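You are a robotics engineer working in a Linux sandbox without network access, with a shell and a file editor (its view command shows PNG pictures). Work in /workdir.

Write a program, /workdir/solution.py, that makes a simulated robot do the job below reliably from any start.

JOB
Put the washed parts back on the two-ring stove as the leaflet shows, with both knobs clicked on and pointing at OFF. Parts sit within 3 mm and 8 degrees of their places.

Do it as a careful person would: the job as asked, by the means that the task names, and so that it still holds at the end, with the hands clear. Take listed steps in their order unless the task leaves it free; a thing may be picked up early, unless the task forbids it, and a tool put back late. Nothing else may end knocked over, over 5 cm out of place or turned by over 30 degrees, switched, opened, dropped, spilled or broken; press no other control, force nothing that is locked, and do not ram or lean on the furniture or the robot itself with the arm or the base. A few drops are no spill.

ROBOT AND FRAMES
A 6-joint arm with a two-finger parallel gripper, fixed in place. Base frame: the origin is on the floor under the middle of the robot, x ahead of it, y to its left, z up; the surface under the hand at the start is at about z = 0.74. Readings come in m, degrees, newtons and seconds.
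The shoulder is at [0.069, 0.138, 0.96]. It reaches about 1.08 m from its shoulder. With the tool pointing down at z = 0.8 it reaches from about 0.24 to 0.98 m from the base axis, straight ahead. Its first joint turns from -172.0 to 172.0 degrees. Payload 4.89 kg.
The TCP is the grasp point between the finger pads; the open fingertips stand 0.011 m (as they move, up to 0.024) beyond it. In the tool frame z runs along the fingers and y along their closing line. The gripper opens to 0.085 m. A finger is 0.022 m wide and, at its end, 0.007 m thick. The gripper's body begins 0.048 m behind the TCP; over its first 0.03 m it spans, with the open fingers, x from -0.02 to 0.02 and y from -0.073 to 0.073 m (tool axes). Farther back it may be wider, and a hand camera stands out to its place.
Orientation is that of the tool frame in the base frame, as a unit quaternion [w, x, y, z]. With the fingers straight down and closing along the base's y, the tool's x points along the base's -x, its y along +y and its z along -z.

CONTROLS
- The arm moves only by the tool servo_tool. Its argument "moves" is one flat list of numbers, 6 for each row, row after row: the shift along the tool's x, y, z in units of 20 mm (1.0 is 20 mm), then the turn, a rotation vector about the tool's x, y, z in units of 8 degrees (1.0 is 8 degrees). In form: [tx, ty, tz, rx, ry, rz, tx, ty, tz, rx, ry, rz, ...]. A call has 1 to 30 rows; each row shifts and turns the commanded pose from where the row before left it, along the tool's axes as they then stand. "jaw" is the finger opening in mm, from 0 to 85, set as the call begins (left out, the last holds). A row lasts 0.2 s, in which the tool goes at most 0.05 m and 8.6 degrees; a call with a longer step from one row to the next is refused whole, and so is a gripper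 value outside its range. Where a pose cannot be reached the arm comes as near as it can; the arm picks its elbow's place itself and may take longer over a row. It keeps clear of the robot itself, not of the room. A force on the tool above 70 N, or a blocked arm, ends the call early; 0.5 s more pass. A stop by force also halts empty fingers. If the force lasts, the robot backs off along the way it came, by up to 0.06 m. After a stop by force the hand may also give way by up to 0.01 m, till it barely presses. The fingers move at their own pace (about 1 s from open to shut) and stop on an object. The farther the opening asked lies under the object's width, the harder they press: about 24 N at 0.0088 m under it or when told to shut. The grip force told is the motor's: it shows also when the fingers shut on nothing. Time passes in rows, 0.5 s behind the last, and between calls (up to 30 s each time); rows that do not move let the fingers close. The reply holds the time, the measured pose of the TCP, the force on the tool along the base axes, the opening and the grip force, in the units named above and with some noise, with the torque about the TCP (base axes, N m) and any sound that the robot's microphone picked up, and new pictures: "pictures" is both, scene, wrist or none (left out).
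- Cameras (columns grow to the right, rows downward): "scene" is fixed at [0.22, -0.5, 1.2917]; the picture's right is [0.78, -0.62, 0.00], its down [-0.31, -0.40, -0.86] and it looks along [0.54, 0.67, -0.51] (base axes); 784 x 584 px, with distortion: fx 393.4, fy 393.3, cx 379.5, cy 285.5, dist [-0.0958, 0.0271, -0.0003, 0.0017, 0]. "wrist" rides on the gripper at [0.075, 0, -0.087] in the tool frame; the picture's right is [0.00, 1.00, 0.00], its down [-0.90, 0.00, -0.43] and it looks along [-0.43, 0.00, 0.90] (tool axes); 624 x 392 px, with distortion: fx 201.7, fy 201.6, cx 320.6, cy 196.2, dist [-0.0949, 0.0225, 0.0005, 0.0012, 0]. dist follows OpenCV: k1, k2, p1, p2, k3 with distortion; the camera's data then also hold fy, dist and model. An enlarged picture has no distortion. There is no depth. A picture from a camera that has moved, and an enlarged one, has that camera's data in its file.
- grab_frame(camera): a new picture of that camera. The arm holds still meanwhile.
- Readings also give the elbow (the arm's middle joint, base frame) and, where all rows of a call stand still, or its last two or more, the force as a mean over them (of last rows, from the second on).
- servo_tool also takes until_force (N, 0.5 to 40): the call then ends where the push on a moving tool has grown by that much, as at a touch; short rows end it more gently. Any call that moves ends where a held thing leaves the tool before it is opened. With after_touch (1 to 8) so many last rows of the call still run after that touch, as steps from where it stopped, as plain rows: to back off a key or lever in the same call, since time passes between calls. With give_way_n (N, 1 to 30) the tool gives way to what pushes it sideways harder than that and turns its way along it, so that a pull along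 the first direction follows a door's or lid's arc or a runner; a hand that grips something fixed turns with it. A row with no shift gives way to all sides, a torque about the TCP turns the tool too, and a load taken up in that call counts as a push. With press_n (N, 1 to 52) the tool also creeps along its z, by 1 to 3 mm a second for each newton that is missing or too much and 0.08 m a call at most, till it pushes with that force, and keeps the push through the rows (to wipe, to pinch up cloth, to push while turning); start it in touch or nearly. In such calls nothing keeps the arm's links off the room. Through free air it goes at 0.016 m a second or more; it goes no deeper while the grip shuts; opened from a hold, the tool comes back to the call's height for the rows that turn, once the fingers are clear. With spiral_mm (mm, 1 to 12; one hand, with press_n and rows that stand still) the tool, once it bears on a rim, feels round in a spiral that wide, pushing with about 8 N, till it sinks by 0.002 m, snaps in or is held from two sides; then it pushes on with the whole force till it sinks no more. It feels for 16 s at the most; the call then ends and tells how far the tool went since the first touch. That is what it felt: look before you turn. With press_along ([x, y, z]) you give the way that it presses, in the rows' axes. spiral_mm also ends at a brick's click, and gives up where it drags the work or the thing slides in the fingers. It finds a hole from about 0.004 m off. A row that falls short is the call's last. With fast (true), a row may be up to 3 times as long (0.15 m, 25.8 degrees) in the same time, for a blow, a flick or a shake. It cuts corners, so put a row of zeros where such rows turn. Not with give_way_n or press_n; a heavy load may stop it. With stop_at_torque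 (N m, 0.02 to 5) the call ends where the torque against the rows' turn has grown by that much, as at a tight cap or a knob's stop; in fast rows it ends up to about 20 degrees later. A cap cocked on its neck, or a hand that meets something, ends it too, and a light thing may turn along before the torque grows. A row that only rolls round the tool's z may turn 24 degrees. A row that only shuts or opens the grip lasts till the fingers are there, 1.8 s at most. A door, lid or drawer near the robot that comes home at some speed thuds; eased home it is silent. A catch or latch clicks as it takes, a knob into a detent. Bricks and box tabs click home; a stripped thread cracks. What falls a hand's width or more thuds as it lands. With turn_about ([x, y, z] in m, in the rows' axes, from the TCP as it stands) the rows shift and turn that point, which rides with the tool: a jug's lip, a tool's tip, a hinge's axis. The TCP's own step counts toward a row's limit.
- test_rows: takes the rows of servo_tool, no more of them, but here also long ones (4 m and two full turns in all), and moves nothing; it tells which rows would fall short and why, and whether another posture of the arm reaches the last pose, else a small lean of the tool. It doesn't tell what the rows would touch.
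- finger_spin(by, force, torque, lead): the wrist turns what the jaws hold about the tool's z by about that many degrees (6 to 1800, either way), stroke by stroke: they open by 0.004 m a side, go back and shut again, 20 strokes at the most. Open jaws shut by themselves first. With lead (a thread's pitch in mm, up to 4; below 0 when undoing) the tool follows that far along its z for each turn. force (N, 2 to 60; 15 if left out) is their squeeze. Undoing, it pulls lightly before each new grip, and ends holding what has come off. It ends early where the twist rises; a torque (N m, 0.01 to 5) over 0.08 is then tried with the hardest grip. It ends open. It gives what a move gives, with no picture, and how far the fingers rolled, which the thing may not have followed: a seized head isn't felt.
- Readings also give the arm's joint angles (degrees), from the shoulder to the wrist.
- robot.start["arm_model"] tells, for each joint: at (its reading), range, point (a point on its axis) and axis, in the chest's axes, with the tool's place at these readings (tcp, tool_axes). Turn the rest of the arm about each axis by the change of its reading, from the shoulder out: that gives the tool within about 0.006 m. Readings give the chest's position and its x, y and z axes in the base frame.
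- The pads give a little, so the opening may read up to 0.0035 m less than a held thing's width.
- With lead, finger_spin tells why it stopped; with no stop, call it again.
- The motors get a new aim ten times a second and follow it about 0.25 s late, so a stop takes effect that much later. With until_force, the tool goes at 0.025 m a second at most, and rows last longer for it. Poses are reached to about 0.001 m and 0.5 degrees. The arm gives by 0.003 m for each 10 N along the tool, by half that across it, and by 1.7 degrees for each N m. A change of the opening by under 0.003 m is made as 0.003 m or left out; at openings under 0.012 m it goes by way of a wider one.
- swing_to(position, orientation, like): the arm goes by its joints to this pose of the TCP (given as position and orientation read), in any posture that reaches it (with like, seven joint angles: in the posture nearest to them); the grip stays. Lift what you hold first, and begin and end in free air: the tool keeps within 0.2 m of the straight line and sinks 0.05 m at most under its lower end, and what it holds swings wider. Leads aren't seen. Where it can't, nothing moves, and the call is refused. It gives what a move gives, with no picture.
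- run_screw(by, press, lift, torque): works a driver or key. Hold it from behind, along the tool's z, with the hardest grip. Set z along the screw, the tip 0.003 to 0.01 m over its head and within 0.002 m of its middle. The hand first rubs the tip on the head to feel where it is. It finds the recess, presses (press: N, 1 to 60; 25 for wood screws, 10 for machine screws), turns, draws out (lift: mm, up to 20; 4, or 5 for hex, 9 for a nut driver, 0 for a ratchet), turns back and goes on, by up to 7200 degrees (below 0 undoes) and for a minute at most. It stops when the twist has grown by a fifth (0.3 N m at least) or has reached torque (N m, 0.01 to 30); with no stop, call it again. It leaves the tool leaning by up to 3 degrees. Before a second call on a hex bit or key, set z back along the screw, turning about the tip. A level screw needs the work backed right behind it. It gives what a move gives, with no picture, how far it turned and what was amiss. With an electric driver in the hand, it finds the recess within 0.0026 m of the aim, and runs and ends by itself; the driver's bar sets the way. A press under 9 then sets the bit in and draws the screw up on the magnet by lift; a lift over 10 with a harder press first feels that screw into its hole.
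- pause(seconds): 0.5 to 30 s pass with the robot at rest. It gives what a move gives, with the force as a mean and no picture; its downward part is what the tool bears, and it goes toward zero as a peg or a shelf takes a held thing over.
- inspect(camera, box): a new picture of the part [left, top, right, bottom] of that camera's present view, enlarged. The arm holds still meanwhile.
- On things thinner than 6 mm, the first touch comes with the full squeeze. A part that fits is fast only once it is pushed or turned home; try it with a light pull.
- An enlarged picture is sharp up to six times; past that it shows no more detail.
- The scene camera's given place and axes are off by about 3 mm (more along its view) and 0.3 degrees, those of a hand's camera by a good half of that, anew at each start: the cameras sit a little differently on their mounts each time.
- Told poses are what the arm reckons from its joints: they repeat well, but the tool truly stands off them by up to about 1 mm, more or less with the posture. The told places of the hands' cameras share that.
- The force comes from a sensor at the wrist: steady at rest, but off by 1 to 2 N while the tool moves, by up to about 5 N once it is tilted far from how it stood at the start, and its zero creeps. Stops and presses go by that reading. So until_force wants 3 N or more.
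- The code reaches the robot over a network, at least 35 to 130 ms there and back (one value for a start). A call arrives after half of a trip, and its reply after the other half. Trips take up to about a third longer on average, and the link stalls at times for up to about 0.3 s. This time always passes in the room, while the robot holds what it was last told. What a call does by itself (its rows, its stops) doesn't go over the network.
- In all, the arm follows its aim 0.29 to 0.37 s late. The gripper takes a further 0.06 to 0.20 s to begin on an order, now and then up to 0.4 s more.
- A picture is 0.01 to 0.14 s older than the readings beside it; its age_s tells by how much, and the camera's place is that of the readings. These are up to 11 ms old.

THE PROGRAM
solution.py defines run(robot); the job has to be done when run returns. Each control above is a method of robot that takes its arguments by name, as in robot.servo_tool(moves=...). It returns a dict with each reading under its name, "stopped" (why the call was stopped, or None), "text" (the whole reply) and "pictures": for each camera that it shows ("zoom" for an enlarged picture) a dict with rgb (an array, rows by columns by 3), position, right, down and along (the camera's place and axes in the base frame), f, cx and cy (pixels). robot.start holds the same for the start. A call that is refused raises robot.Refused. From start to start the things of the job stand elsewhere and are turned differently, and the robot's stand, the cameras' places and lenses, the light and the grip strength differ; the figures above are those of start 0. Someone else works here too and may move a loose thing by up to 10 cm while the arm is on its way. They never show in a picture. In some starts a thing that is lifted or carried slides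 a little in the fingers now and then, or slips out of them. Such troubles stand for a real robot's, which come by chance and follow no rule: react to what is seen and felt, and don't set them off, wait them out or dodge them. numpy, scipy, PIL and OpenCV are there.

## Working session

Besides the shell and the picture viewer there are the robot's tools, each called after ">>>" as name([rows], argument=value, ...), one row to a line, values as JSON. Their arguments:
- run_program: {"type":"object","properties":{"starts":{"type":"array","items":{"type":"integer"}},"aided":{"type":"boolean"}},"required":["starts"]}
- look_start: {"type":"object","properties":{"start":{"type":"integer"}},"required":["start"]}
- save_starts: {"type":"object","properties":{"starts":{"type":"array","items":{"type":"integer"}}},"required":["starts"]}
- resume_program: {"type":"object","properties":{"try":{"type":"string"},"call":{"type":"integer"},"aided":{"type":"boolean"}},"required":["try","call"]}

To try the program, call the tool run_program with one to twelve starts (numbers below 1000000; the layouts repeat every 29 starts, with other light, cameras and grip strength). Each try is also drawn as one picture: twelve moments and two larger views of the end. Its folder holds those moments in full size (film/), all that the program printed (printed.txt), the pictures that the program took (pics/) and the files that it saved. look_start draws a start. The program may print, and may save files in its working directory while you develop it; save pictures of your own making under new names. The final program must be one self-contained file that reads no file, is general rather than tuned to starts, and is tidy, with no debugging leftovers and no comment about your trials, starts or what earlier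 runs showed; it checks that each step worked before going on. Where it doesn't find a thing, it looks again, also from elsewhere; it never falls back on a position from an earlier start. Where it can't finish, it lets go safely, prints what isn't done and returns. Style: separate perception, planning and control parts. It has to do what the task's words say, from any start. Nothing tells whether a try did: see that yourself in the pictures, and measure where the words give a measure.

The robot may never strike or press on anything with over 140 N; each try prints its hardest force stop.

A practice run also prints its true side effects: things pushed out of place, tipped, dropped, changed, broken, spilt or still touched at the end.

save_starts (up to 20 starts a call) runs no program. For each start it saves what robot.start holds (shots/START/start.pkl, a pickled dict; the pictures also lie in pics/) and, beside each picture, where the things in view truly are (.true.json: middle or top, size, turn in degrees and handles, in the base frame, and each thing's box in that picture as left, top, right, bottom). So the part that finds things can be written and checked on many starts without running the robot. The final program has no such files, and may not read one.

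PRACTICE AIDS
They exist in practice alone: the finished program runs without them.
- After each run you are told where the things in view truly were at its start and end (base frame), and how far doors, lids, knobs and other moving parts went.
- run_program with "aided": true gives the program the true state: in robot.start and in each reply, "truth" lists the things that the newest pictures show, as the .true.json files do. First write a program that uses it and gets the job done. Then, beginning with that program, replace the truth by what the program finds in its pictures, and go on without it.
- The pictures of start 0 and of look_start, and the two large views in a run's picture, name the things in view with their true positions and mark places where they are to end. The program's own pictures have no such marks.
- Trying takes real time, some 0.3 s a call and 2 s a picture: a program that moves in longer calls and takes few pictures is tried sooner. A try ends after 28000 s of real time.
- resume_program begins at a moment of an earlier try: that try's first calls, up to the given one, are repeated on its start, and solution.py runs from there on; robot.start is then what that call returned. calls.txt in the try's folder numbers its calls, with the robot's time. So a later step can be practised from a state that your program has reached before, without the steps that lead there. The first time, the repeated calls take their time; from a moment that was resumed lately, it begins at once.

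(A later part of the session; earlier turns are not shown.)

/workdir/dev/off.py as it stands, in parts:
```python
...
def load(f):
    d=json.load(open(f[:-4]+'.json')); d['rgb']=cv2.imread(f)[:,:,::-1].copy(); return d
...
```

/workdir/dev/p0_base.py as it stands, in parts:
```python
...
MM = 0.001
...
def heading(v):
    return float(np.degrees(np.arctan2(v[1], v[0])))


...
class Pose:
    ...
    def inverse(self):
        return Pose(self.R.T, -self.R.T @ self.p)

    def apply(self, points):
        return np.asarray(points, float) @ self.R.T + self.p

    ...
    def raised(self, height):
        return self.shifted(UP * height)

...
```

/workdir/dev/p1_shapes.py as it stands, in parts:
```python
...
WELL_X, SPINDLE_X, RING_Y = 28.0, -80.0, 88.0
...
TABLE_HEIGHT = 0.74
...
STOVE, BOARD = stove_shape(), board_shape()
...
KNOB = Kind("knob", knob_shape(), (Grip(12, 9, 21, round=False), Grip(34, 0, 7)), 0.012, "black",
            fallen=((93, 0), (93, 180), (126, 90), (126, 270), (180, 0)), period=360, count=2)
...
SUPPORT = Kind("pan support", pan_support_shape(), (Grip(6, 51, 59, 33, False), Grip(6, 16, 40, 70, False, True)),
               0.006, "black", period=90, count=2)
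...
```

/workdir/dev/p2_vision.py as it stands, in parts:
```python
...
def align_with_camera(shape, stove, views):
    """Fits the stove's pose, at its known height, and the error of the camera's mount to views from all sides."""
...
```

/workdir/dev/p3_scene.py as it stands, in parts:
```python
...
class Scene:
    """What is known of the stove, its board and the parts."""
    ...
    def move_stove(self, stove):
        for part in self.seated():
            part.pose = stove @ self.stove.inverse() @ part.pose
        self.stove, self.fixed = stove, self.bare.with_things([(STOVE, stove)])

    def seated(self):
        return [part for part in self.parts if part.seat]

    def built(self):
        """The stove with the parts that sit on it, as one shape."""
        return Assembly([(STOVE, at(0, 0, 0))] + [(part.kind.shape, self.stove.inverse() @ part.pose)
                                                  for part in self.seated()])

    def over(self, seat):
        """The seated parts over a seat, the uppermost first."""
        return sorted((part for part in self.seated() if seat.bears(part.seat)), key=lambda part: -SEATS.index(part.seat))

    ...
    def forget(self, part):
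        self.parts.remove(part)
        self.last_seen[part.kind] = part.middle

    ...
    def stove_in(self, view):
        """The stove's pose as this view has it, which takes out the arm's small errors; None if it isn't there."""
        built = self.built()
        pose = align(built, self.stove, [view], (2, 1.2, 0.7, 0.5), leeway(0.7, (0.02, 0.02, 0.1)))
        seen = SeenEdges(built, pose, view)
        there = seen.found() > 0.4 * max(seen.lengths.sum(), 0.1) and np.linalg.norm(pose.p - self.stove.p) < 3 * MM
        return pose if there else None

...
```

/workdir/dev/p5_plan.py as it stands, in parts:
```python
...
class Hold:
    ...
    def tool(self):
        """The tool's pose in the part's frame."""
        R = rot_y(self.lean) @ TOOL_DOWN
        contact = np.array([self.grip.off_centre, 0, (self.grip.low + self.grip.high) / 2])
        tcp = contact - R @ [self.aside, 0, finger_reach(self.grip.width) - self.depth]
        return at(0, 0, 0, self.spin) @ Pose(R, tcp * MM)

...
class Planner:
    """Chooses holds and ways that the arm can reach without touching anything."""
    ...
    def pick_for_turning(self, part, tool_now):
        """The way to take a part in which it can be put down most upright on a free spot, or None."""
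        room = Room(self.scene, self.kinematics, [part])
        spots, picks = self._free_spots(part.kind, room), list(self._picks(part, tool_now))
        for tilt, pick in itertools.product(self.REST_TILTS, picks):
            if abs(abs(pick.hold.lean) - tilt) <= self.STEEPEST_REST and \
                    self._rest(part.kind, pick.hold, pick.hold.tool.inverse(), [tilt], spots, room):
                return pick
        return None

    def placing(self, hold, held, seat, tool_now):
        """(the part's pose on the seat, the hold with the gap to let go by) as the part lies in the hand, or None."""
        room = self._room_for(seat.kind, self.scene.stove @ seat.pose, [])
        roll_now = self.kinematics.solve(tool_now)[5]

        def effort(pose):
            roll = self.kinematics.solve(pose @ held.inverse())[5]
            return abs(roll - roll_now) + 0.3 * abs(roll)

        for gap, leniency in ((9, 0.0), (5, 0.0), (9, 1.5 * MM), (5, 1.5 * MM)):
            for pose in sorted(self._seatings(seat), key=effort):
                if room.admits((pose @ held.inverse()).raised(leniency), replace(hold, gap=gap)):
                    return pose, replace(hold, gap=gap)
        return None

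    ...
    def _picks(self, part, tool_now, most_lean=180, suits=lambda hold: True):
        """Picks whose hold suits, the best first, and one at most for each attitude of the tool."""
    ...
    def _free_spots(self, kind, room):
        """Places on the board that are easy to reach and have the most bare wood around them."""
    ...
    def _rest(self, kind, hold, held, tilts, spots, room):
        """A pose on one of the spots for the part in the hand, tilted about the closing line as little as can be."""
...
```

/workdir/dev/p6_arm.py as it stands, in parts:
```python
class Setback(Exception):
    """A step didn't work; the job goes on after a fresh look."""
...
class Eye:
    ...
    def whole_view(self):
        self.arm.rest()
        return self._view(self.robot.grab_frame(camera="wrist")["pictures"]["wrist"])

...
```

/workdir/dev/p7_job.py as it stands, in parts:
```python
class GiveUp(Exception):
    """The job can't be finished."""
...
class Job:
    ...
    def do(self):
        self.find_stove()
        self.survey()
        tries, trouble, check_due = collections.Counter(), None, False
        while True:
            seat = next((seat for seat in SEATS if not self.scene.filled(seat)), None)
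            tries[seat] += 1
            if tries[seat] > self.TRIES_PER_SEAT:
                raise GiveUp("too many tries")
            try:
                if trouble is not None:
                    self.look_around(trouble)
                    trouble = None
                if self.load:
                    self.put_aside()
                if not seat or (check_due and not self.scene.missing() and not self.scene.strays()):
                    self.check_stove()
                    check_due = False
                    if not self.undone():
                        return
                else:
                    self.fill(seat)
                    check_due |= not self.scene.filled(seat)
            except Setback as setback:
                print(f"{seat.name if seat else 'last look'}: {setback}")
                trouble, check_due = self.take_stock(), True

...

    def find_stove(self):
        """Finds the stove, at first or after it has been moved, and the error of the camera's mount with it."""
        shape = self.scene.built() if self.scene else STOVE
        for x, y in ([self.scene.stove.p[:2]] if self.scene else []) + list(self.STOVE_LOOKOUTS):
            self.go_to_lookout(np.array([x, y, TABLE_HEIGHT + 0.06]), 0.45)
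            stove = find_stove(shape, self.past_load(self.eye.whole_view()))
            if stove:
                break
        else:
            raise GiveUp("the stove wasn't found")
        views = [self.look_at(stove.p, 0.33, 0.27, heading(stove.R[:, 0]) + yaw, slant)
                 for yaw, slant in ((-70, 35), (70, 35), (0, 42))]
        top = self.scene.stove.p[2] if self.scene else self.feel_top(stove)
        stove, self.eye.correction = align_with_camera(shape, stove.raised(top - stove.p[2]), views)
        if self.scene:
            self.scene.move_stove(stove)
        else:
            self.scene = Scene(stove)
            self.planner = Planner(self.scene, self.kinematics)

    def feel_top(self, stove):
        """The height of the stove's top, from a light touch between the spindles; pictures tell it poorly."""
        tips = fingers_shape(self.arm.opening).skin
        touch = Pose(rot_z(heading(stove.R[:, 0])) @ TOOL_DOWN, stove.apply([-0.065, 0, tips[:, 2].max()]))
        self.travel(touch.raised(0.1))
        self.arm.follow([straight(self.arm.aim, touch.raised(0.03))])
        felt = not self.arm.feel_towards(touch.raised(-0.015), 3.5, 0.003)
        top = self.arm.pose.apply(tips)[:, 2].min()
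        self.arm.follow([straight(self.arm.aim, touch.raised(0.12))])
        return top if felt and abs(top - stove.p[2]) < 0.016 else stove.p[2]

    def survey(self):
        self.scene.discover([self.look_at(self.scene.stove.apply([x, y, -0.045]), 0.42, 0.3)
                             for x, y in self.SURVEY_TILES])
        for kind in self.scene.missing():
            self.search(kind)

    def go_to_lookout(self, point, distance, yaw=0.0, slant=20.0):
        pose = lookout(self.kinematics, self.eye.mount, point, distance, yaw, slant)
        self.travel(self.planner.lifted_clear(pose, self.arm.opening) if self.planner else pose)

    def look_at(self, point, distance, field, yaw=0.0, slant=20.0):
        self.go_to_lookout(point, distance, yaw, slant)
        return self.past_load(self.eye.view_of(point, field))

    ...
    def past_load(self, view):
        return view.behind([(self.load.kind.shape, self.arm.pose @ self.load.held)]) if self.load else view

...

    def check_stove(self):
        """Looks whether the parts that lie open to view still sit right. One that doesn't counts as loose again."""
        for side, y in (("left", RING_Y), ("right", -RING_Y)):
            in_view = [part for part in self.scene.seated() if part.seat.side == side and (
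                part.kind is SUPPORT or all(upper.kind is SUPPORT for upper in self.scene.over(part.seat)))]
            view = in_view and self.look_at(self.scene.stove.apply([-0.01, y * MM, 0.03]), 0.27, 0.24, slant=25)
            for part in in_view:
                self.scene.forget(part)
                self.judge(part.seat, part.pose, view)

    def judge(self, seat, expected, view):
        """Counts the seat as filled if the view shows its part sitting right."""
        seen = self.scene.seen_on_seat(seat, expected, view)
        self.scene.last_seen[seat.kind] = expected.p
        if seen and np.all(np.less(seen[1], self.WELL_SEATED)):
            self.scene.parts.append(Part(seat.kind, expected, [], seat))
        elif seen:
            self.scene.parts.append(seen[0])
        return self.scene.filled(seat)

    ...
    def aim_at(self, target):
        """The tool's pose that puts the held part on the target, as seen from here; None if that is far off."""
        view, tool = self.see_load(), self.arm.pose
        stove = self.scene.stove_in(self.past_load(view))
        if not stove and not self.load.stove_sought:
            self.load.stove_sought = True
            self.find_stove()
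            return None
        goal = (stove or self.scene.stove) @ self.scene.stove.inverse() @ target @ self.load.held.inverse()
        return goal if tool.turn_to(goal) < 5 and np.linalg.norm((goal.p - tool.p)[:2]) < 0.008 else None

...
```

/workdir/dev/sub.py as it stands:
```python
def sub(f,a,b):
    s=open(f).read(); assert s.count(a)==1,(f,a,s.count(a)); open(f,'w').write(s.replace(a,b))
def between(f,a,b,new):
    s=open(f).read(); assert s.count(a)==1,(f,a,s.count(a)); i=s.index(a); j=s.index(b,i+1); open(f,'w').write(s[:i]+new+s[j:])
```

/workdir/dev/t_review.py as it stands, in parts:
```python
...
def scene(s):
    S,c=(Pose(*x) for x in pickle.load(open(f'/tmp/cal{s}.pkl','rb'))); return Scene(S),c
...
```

>>> run_program(starts=[204,212], aided=true)

```text
start 204: the program ran to its end; ended at 960 s after 441 calls; force stops 0; side effects: none; picture: runs/019_start204/film.png
truly, at the start (base frame, m): two-ring stove middle [0.775, 0.08, 0.786], turned -90.0 degrees; drip pan middle [0.63, 0.36, 0.758], turned -90.0 degrees; large burner middle [0.751, 0.551, 0.756], turned -3.0 degrees; large flame ring middle [0.551, 0.525, 0.753], turned -32.0 degrees; large burner cover middle [0.605, 0.245, 0.758], turned -90.0 degrees; pan support middle [0.805, 0.375, 0.781], turned -101.0 degrees; drip pan middle [0.623, -0.255, 0.758], turned -31.0 degrees; small burner middle [0.746, -0.352, 0.768], turned -28.0 degrees; small flame ring middle [0.643, -0.394, 0.746], turned 10.0 degrees; small burner cover middle [0.605, -0.085, 0.758], turned -90.0 degrees; pan support middle [0.805, -0.215, 0.781], turned -79.0 degrees; coffee pot trivet middle [0.605, 0.08, 0.759], turned -90.0 degrees; gas knob middle [0.583, 0.17, 0.763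], turned 12.0 degrees; gas knob middle [0.613, 0.007, 0.763], turned 112.0 degrees
truly, at the end (base frame, m): two-ring stove middle [0.76, 0.08, 0.786], turned -88.0 degrees; drip pan middle [0.785, 0.169, 0.813], turned -103.0 degrees; large burner middle [0.784, 0.169, 0.824], turned -39.0 degrees; large flame ring middle [0.64, 0.37, 0.758], turned 6.0 degrees; large burner cover middle [0.605, 0.245, 0.758], turned -90.0 degrees; pan support middle [0.805, 0.375, 0.781], turned -101.0 degrees; drip pan middle [0.792, -0.007, 0.813], turned 2.0 degrees; small burner middle [0.642, -0.225, 0.768], turned 24.0 degrees; small flame ring middle [0.587, -0.382, 0.746], turned 10.0 degrees; small burner cover middle [0.605, -0.085, 0.758], turned -90.0 degrees; pan support middle [0.805, -0.215, 0.781], turned -79.0 degrees; coffee pot trivet middle [0.605, 0.08, 0.759], turned -90.0 degrees; gas knob middle [0.677, 0.166, 0.821], turned -88.0 degrees; gas knob middle [0.613, 0.465, 0.763], turned -90.0 degrees
TEST FLIP right knob
right knob: the hand had no way to the part
TEST STOVE SHIFT
right small flame ring: a move was stopped (stopped in row 5: the held thing left the tool; the commanded pose is now the measured one)
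left knob: a move was stopped (stopped in row 7: the held thing left the tool; the commanded pose is now the measured one)
left knob: the part didn't come up in the fingers
left knob: the part didn't come up in the fingers
left knob: the part didn't come up in the fingers
left knob: the part didn't come up in the fingers
left knob: the part didn't come up in the fingers
left knob: the part didn't come up in the fingers
left knob: the part didn't come up in the fingers
left knob: the part didn't come up in the fingers
left knob: the part didn't come up in the fingers
left knob: the part didn't come up in the fingers
left knob: the part didn't come up in the fingers
Stopping: too many tries.
Not done: left knob, right knob, right small burner, left large flame ring, right small flame ring, left large cover, right small cover, left pan support, right pan support, right trivet.

start 212: the program ran to its end; ended at 875 s after 497 calls; force stops 0; side effects: none; picture: runs/019_start212/film.png
truly, at the start (base frame, m): two-ring stove middle [0.825, 0.23, 0.786], turned -90.0 degrees; drip pan middle [0.68, 0.51, 0.758], turned -90.0 degrees; large burner middle [0.75, 0.63, 0.768], turned -90.0 degrees; large flame ring middle [0.617, 0.647, 0.758], turned 38.0 degrees; large burner cover middle [0.655, 0.395, 0.758], turned -90.0 degrees; pan support middle [0.855, 0.525, 0.781], turned -101.0 degrees; drip pan middle [0.68, -0.05, 0.758], turned -90.0 degrees; small burner middle [0.688, -0.243, 0.756], turned -93.0 degrees; small flame ring middle [0.679, -0.155, 0.758], turned 158.0 degrees; small burner cover middle [0.627, 0.065, 0.758], turned -179.0 degrees; pan support middle [0.919, -0.135, 0.781], turned 81.0 degrees; coffee pot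 trivet middle [0.655, 0.23, 0.759], turned -90.0 degrees; gas knob middle [0.635, 0.297, 0.763], turned -106.0 degrees; gas knob middle [0.655, 0.145, 0.763], turned -65.0 degrees
truly, at the end (base frame, m): two-ring stove middle [0.825, 0.23, 0.786], turned -90.0 degrees; drip pan middle [0.853, 0.318, 0.813], turned -108.0 degrees; large burner middle [0.853, 0.318, 0.824], turned -105.0 degrees; large flame ring middle [0.853, 0.318, 0.84], turned 8.0 degrees; large burner cover middle [0.854, 0.318, 0.847], turned -107.0 degrees; pan support middle [0.853, 0.318, 0.836], turned -90.0 degrees; drip pan middle [0.853, 0.142, 0.813], turned -74.0 degrees; small burner middle [0.853, 0.142, 0.824], turned -62.0 degrees; small flame ring middle [0.853, 0.143, 0.84], turned 174.0 degrees; small burner cover middle [0.854, 0.142, 0.847], turned -116.0 degrees; pan support middle [0.853, 0.143, 0.836], turned -90.0 degrees; coffee pot trivet middle [0.854, 0.143, 0.867], turned -75.0 degrees; gas knob middle [0.745, 0.318, 0.821], turned -90.0 degrees; gas knob middle [0.745, 0.142, 0.821], turned -90.0 degrees
truly, parts that move: churn crank turns from 0 (shut) to 360 (open) degrees: 0 at the start, 0 to 0 on the way, 0 at the end; churn paddle turns from 0 (shut) to 360 (open) degrees: 0 at the start, 0 to 0 on the way, 0 at the end
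TEST FLIP right knob
right knob: the hand had no way to the part
left drip pan: a move was stopped (stopped in row 4: the held thing left the tool; the commanded pose is now the measured one)
TEST STOVE SHIFT
TEST FLIP right small cover
right small cover: the part didn't come up in the fingers
TEST FLIP right pan support
All parts are back on the stove.
```

```bash
cd /workdir; awk '/TEST STOVE/{f=1} f' runs/019_start204/log.txt | grep -v "review.*moved 0" | head -70 | cut -c1-210
```

```text
TEST STOVE SHIFT
  pick small flame ring l0 d4.5 a0 g9 w44 st0 yaw-105 1.4s
    . 321s {'jaw': 62.0}  [] [804.9, 169.5, 927.1] [-0.6, -0.2, -0.8] w 0.0623
  pick small flame ring l0 d4.5 a0 g9 w44 st0 yaw-103 0.7s
    . 334s {'jaw': 0.0}  [] [643.3, -394.1, 764.1] [-0.2, -0.3, 0.0] w 0.0441
    . 337s {} stopped in row 5: the held thing left the tool; the commanded pose is now the measured one [] [643.0, -393.7, 884.1] [-0.1, -0.3, -1.0] w 0.0199
right small flame ring: a move was stopped (stopped in row 5: the held thing left the tool; the commanded pose is now the measured one)
  discover pic35 th=False 0.2s missing [] suspects [] 
      + small flame ring [585.9, -381.2, 758.0] t0 n1 s0.96 f0.96 m201 TRUE-EST [1.1, -0.8, -12.0] t0 y10.0
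  stove_in None s0.08 L3.75
  seen pic36 left knob None
  stove_in None s0.08 L3.56
  seen pic36 left large flame ring None
  stove_in None s0.08 L3.46
  seen pic37 right knob None
  stove_in None s0.08 L3.21
  seen pic37 right small burner None
  discover pic38 th=False 1.1s missing ['small burner'] suspects [] 
      + knob [695.2, -7.3, 818.1] t0 n1 s0.70 f0.96 m84 TRUE-EST [-0.2, -0.7, 2.9] t0 y-90.0 
      + large flame ring [799.2, 167.3, 846.1] t0 n1 s0.61 f0.90 m81 TRUE-EST [2.8, 0.7, -6.1] t0 y-66.0 
      + knob [693.0, 166.4, 826.4] t0 n1 s0.63 f0.97 m85 TRUE-EST [2.0, 1.6, -5.4] t0 y-90.0
  discover pic38 th=True 0.8s missing [] suspects [] 
      + small burner [801.9, -7.4, 827.1] t4 n1 s0.87 f1.00 m102 TRUE-EST [2.1, -0.6, -3.1] t0 y-2.0
  pick large flame ring l0 d4.5 a0 g9 w56 st0 yaw7 7.7s
    . 367s {'jaw': 74.0}  [] [709.7, 12.3, 1035.0] [0.7, -0.3, -0.6] w 0.0739
  review pic39 large flame ring [802.6, 169.1, 840.2] t0 n2 s0.69 f0.94 m222 TRUE-EST [-0.6, -1.1, -0.2] t0 y-66.0 moved 7.1/0.0
  pick large flame ring l0 d4.5 a0 g9 w56 st0 yaw64 19.2s
  review pic40 knob [694.4, 169.5, 820.4] t0 n2 s0.75 f1.00 m154 TRUE-EST [0.6, -1.5, 0.6] t0 y-90.0 moved 6.9/0.0
  pick large flame ring l0 d4.5 a0 g9 w56 st0 yaw63 19.3s
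    . 419s {'jaw': 0.0}  [] [803.0, 169.1, 855.4] [0.0, -0.3, -0.6] w 0.0557
    . 424s {} stopped in row 7: the held thing left the tool; the commanded pose is now the measured one [] [752.4, -51.2, 887.6] [-0.6, 0.1, -0.2] w 0.0131
left knob: a move was stopped (stopped in row 7: the held thing left the tool; the commanded pose is now the measured one)
  review pic41 knob [694.8, -6.9, 820.3] t0 n2 s0.74 f1.00 m128 TRUE-EST [0.2, -1.1, 0.7] t0 y-90.0 moved 2.3/0.1
  review pic41 small burner [802.8, -7.1, 825.6] t0 n2 s0.74 f1.00 m198 TRUE-EST [1.2, -0.9, -1.6] t0 y-2.0 moved 1.8/3.9
  discover pic41 th=False 0.5s missing [] suspects [] 
      + large flame ring [776.6, 54.8, 825.2] t18 n1 s0.76 f0.99 m199 TRUE-EST [1.4, 0.2, -4.2] t17 y-76.0
  pick small burner l0 d10.0 a0 g9 w44 st0 yaw-21 7.5s
    . 438s {'jaw': 62.0}  [] [750.0, -51.5, 1034.6] [0.0, 0.0, -0.7] w 0.0623
  review pic42 large flame ring [777.8, 55.6, 823.3] t18 n2 s0.71 f1.00 m226 TRUE-EST [0.2, -0.6, -2.3] t17 y-76.0 moved 2.4/0.8
  pick small burner l0 d10.0 a0 g9 w44 st0 yaw-26 7.5s
    . 454s {'jaw': 0.0}  [] [803.4, -7.3, 842.6] [-0.4, 0.0, -0.5] w 0.0441
  held pic43 s0.66 f0.90 m130 d [0.1, 0.5, 0.3] [0.0, 0.8, 0.0] t1  TRUE-EST [0.6, -0.7, -1.5] t0 y24.0
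    . 466s {'until_force': 3.5} stopped in row 12: touch [] [641.3, -224.8, 786.7] [-0.2, -0.3, -0.5] w 0.0441
    . 467s {'jaw': 62.0}  [] [641.3, -224.8, 786.7] [-0.2, -0.3, -0.7] w 0.0623
  review pic44 small burner [641.9, -224.5, 767.6] t0 n1 s0.75 f0.97 m212 TRUE-EST [0.1, -0.5, 0.4] t0 y24.0 moved 1.3/0.0
  pick large flame ring l0 d3.5 a0 g9 w56 st18 yaw-82 12.5s
    . 486s {'jaw': 74.0}  [] [634.9, -219.1, 943.0] [-0.2, -0.7, -0.8] w 0.0745
  pick large flame ring l5 d3.5 a0 g9 w56 st13 yaw-81 12.5s
    . 508s {'jaw': 0.0}  [] [776.5, 59.1, 839.3] [0.4, -0.6, 0.0] w 0.0557
  held pic46 s0.73 f1.00 m231 d [0.2, 0.4, 0.6] [-0.8, 1.7, -0.1] t2  TRUE-EST [1.1, -0.7, -1.3] t2 y6.0
    . 522s {'until_force': 3.5} stopped in row 12: touch [] [641.3, 370.3, 777.3] [0.2, 0.7, -0.4] w 0.0557
    . 523s {'jaw': 74.0}  [] [641.3, 370.3, 777.3] [-0.2, 0.6, 0.1] w 0.0739
  pick knob l0 d1.0 a0 g9 w12 st0 yaw0 11.2s
    . 541s {'jaw': 30.0}  [] [633.5, 376.3, 934.1] [0.0, -0.4, -1.0] w 0.03
  pick knob l0 d2.0 a0 g9 w12 st0 yaw-0 11.4s
    . 561s {'jaw': 0.0}  [] [695.1, 168.3, 846.4] [-0.4, -2.3, -0.5] w 0.012
    . 563s {'until_force': 20} stopped in row 4: touch [] [694.0, 168.3, 846.5] [-2.5, -1.9, -6.7] w 0.012
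    . 564s {'jaw': 30.0}  [] [694.0, 168.3, 846.6] [0.1, -0.4, -0.3] w 0.03
left knob: the part didn't come up in the fingers
  review pic49 knob [694.8, -7.2, 818.3] t0 n3 s0.68 f0.97 m103 TRUE-EST [-0.8, -0.8, 2.7] t0 y-90.0 moved 2.1/1.0
  review pic49 knob [693.0, 169.1, 820.4] t0 n1 s0.71 f0.96 m104 TRUE-EST [1.0, -1.1, 0.6] t0 y-90.0 moved 1.8/0.8
  pick knob l0 d1.0 a0 g9 w12 st0 yaw-1 10.3s
  pick knob l0 d1.0 a0 g9 w12 st0 yaw-0 10.6s
    . 599s {'jaw': 0.0}  [] [693.7, 168.6, 847.4] [0.0, -2.4, -0.1] w 0.012
    . 601s {'until_force': 20} stopped in row 4: touch [] [692.4, 167.9, 847.3] [-1.3, -3.5, -7.2] w 0.012
    . 602s {'jaw': 30.0}  [] [692.4, 167.9, 847.4] [0.2, -0.5, -0.8] w 0.03
left knob: the part didn't come up in the fingers
  pick knob l0 d1.0 a0 g9 w12 st0 yaw0 11.4s
  pick knob l0 d1.0 a0 g9 w12 st0 yaw1 11.5s
    . 639s {'jaw': 0.0}  [] [693.0, 167.8, 847.7] [0.9, -4.9, -0.4] w 0.012
```

View /workdir/runs/019_start204/film.png

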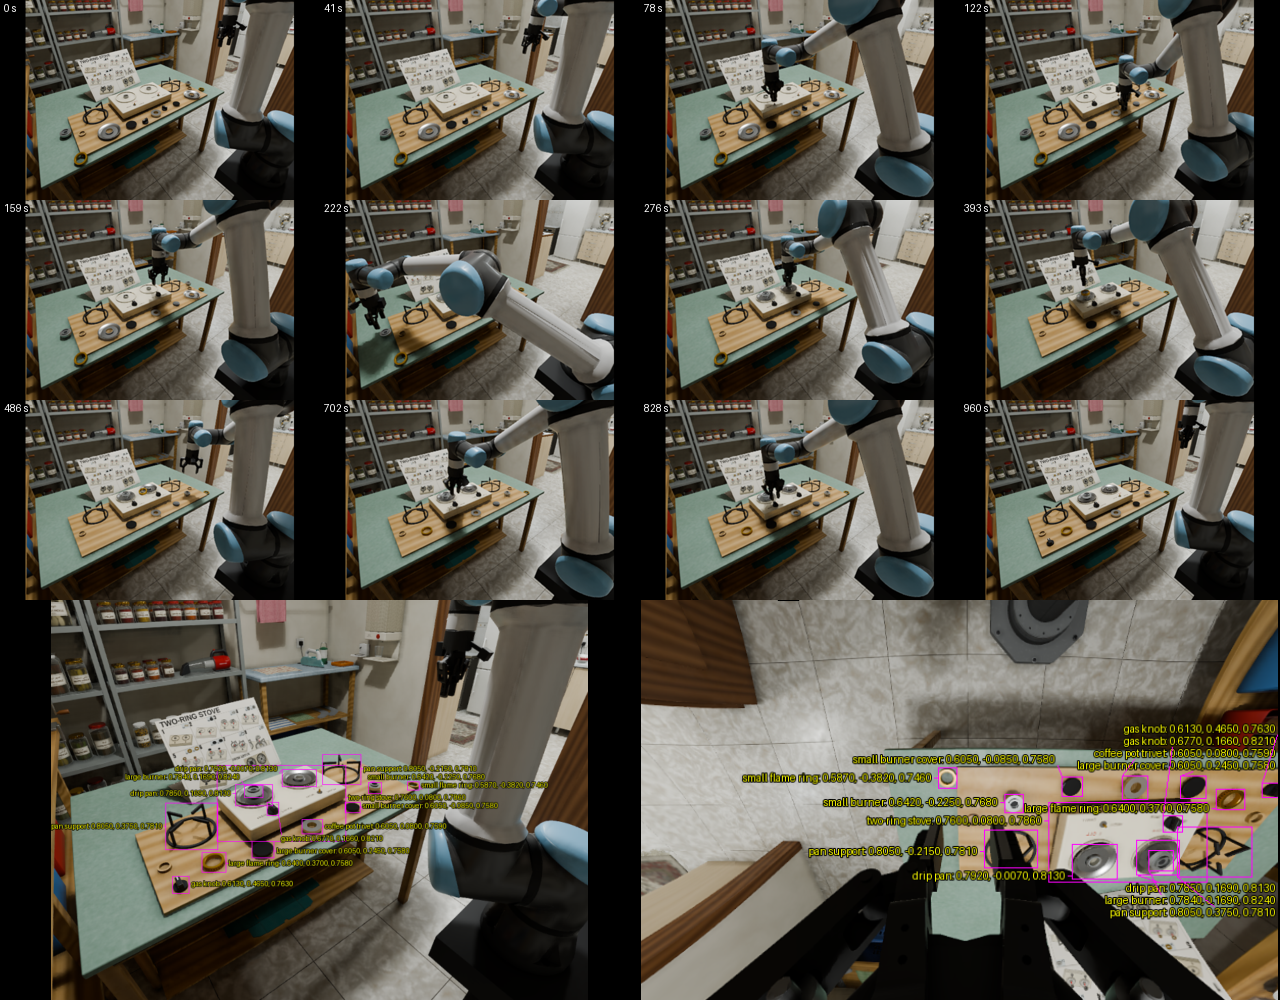

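```bash
cd /workdir; awk '/TEST FLIP right small/{f=1} f' runs/019_start212/log.txt | grep -v "review.*moved 0\|stove_in\|'jaw': [1-9]" | head -48 | cut -c1-190
python3 - <<'EOF'
exec(open('dev/sub.py').read())
f='dev/p7_job.py'
sub(f,"        self.find_stove()\n        self.survey()\n","        self.begin()\n        self.survey()\n")
between(f,"    def find_stove(self):","    def feel_top(self",
'''    def begin(self):
        """Sets up the scene around the stove. If that is moved meanwhile, the board stays where it stood at first."""
        first = None
        for _ in range(3):
            stove = self.measure_stove(STOVE)
            first = first or stove
            self.scene = Scene(first.raised(stove.p[2] - first.p[2]))
            self.scene.move_stove(stove)
            if self.scene.stove_in(self.look_at(stove.p, 0.3, 0.27)):
                break
        self.planner = Planner(self.scene, self.kinematics)

    def follow_stove(self):
        self.scene.move_stove(self.measure_stove(self.scene.built(), self.scene.stove))

    def measure_stove(self, shape, before=None):
        """The pose of the stove, whose present shape is given. Finds the error of the camera's mount with it."""
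        for x, y in ([before.p[:2]] if before else []) + list(self.STOVE_LOOKOUTS):
            self.go_to_lookout(np.array([x, y, TABLE_HEIGHT + 0.06]), 0.45)
            stove = find_stove(shape, self.past_load(self.eye.whole_view()))
            if stove:
                break
        else:
            raise GiveUp("the stove wasn't found")
        views = [self.look_at(stove.p, 0.33, 0.27, heading(stove.R[:, 0]) + yaw, slant)
                 for yaw, slant in ((-70, 35), (70, 35), (0, 42))]
        top = before.p[2] if before else self.feel_top(stove)
        stove, self.eye.correction = align_with_camera(shape, stove.raised(top - stove.p[2]), views)
        return stove

''')
sub(f,"            self.load.stove_sought = True\n            self.find_stove()\n","            self.load.stove_sought = True\n            self.follow_stove()\n")
between(f,"    def check_stove(self):","    def judge(self",
'''    def check_stove(self):
        """Looks whether the stacked parts that lie open to view still sit right. One that doesn't is loose again."""
        for side, y in (("left", RING_Y), ("right", -RING_Y)):
            stack = [part for part in self.scene.seated() if part.seat.side == side and part.kind is not KNOB]
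            in_view = [part for part in stack if part.kind is SUPPORT
                       or all(upper.kind is SUPPORT for upper in self.scene.over(part.seat))]
            if in_view:
                view = self.look_at(self.scene.stove.apply([-0.01, y * MM, 0.03]), 0.27, 0.24, slant=25)
                if not self.scene.stove_in(view):
                    self.follow_stove()
                    raise Setback("the stove isn't where it was")
                for part in in_view:
                    self.scene.forget(part)
                    self.judge(part.seat, part.pose, view)

''')
f='dev/p5_plan.py'
between(f,"        spots, picks = self._free_spots","    def placing(self",
'''        spots = self._free_spots(part.kind, room)
        for tilt, picks in zip(self.REST_TILTS, itertools.tee(self._picks(part, tool_now), len(self.REST_TILTS))):
            for pick in picks:
                if abs(abs(pick.hold.lean) - tilt) <= self.STEEPEST_REST and \\
                        self._rest(part.kind, pick.hold, pick.hold.tool.inverse(), [tilt], spots, room):
                    return pick
        return None

''')
EOF
```

```text
TEST FLIP right small cover
  pick small cover l-45 d1.75 a4 g9 w46 st45 yaw-26 14.0s
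  pick small cover l-45 d1.75 a4 g9 w46 st45 yaw1 11.8s
    . 473s {'jaw': 0.0}  [] [618.7, 64.0, 778.1] [-3.6, -0.4, -1.2] w 0.0459
  held pic50 s0.83 f0.98 m110 d [-1.4, 0.4, -0.1] [0.0, 0.2, -0.0] t110  TRUE-EST [-0.3, -0.1, 1.2] t110 y-147.0
    . 489s {'until_force': 3.5} stopped in row 14: touch [] [689.0, -64.4, 778.4] [-5.3, 0.7, -1.0] w 0.0459
  review pic51 LOST small cover s0.16 f0.79 m-35
  discover pic51 th=False 0.2s missing [] suspects [] 
      + small cover [690.7, -63.2, 758.4] t0 n1 s0.67 f1.00 m115 TRUE-EST [-0.7, -1.8, -0.4] t180 y-148.0
  pick small cover l0 d6.75 a0 g9 w46 st0 yaw-48 0.4s
  review pic52 small cover [691.4, -64.8, 758.4] t180 n2 s0.57 f1.00 m87 TRUE-EST [-1.4, -0.2, -0.4] t180 y-148.0 moved 1.7/180.0
  pick small cover l-175 d1.75 a-4 g9 w46 st5 yaw-44 13.0s
    . 526s {'jaw': 0.0}  [] [690.1, -63.2, 776.4] [-0.9, 0.7, -0.7] w 0.0451
  held pic53 s0.51 f1.00 m54 d [0.0, -0.3, 0.1] [-0.0, 0.1, -0.0] t180  TRUE-EST [-2.0, 0.6, 0.2] t180 y-104.0
    . 539s {'until_force': 3.5} stopped in row 13: touch [] [749.7, -169.0, 784.3] [-0.5, 0.7, 0.0] w 0.0451
  seen pic55 left knob ('knob [746.1, 318.4, 820.2] t1 n1 s0.65 f1.00 m89 TRUE-EST [-1.1, -0.4, 0.8] t0 y-90.0', [0.6, 1.1])
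  seen pic55 left large cover ('large cover [855.4, 319.1, 846.9] t1 n1 s0.74 f1.00 m148 TRUE-EST [-1.4, -1.1, 0.1] t0 y-107.0', [1.0, 1.1])
  seen pic56 right knob ('knob [746.4, 142.6, 820.7] t1 n1 s0.78 f1.00 m130 TRUE-EST [-1.4, -0.6, 0.3] t0 y-90.0', [0.5, 2.6])
  seen pic56 right small flame ring ('small flame ring [854.4, 143.5, 840.4] t0 n1 s0.94 f0.99 m247 TRUE-EST [-1.4, -0.5, -0.4] t0 y173.0', [0.5, 0.3])
  pick small cover l-125 d7.75 a-4 g9 w46 st55 yaw-55 7.8s
  pick small cover l-125 d7.75 a-4 g9 w46 st55 yaw-61 7.8s
    . 585s {'jaw': 0.0}  [] [756.8, -178.0, 775.6] [-1.7, 2.6, -3.5] w 0.0455
    . 587s {'until_force': 20} stopped in row 4: the held thing left the tool; the commanded pose is now the measured one [] [756.7, -177.9, 790.4] [-1.0, 2.8, -2.0] w 0.0281
right small cover: the part didn't come up in the fingers
  seen pic59 left knob ('knob [746.0, 318.5, 820.2] t1 n1 s0.62 f1.00 m80 TRUE-EST [-1.0, -0.5, 0.8] t0 y-90.0', [0.5, 1.6])
  seen pic59 left large cover ('large cover [855.3, 319.3, 846.9] t1 n1 s0.76 f1.00 m156 TRUE-EST [-1.3, -1.3, 0.1] t0 y-107.0', [1.0, 1.5])
  seen pic60 right knob ('knob [746.2, 142.5, 820.7] t1 n1 s0.78 f1.00 m130 TRUE-EST [-1.2, -0.5, 0.3] t0 y-90.0', [0.5, 2.3])
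  seen pic60 right small flame ring ('small flame ring [854.3, 143.6, 840.4] t1 n1 s0.91 f0.99 m237 TRUE-EST [-1.3, -0.6, -0.4] t0 y173.0', [0.6, 0.5])
  pick small cover l-125 d7.75 a-4 g9 w46 st55 yaw-57 7.6s
  pick small cover l-125 d7.75 a-4 g9 w46 st55 yaw-55 7.6s
    . 636s {'jaw': 0.0}  [] [757.6, -177.8, 775.8] [-1.0, 2.7, -0.2] w 0.0459
  held pic62 s0.63 f1.00 m105 d [-0.2, -0.3, 1.1] [-0.0, -3.7, -0.0] t67  TRUE-EST [-1.1, -0.4, -0.6] t69 y-106.0
    . 651s {'until_force': 3.5} stopped in row 13: touch [] [694.8, -54.5, 781.5] [-3.5, -0.8, -0.3] w 0.0455
  review pic63 LOST small cover s0.12 f0.00 m-11
  discover pic63 th=False 0.2s missing [] suspects [] 
      + small cover [684.1, -55.5, 758.4] t0 n1 s0.57 f1.00 m75 TRUE-EST [-2.1, 0.5, -0.4] t0 y-128.0
  seen pic64 left knob ('knob [746.0, 318.0, 820.1] t1 n1 s0.62 f1.00 m79 TRUE-EST [-1.0, -0.0, 0.9] t0 y-90.0', [0.4, 0.6])
  seen pic64 left large cover ('large cover [855.1, 318.8, 846.8] t1 n1 s0.75 f1.00 m154 TRUE-EST [-1.1, -0.8, 0.2] t0 y-107.0', [1.0, 1.2])
  seen pic65 right knob ('knob [746.3, 142.3, 820.8] t1 n1 s0.81 f1.00 m140 TRUE-EST [-1.3, -0.3, 0.2] t0 y-90.0', [0.4, 1.4])
  seen pic65 right small flame ring ('small flame ring [854.4, 143.2, 840.5] t1 n1 s0.90 f0.99 m233 TRUE-EST [-1.4, -0.2, -0.5] t0 y173.0', [0.4, 0.5])
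  pick small cover l0 d6.75 a0 g9 w46 st0 yaw-18 0.5s
  pick small cover l0 d6.75 a0 g9 w46 st0 yaw-22 0.5s
    . 684s {'jaw': 0.0}  [] [684.2, -55.0, 775.1] [-0.7, 0.5, -0.4] w 0.0455
  held pic67 s0.58 f1.00 m69 d [-0.4, -0.2, -0.0] [-0.1, 0.1, -0.0] t0  TRUE-EST [-1.4, 0.2, 0.2] t0 y-116.0
  lower goal [853.9, 142.9, 864.4]
    . 696s {'until_force': 4} stopped in row 8: touch [] [854.7, 143.0, 864.0] [-0.4, 0.6, 0.3] w 0.0455
  seen pic68 right small cover ('small cover [854.1, 143.1, 847.8] t3 n1 s0.63 f1.00 m102 TRUE-EST [-0.1, -1.1, -0.8] t0 y-116.0', [0.2, 2.6])
right small cover: seated
```

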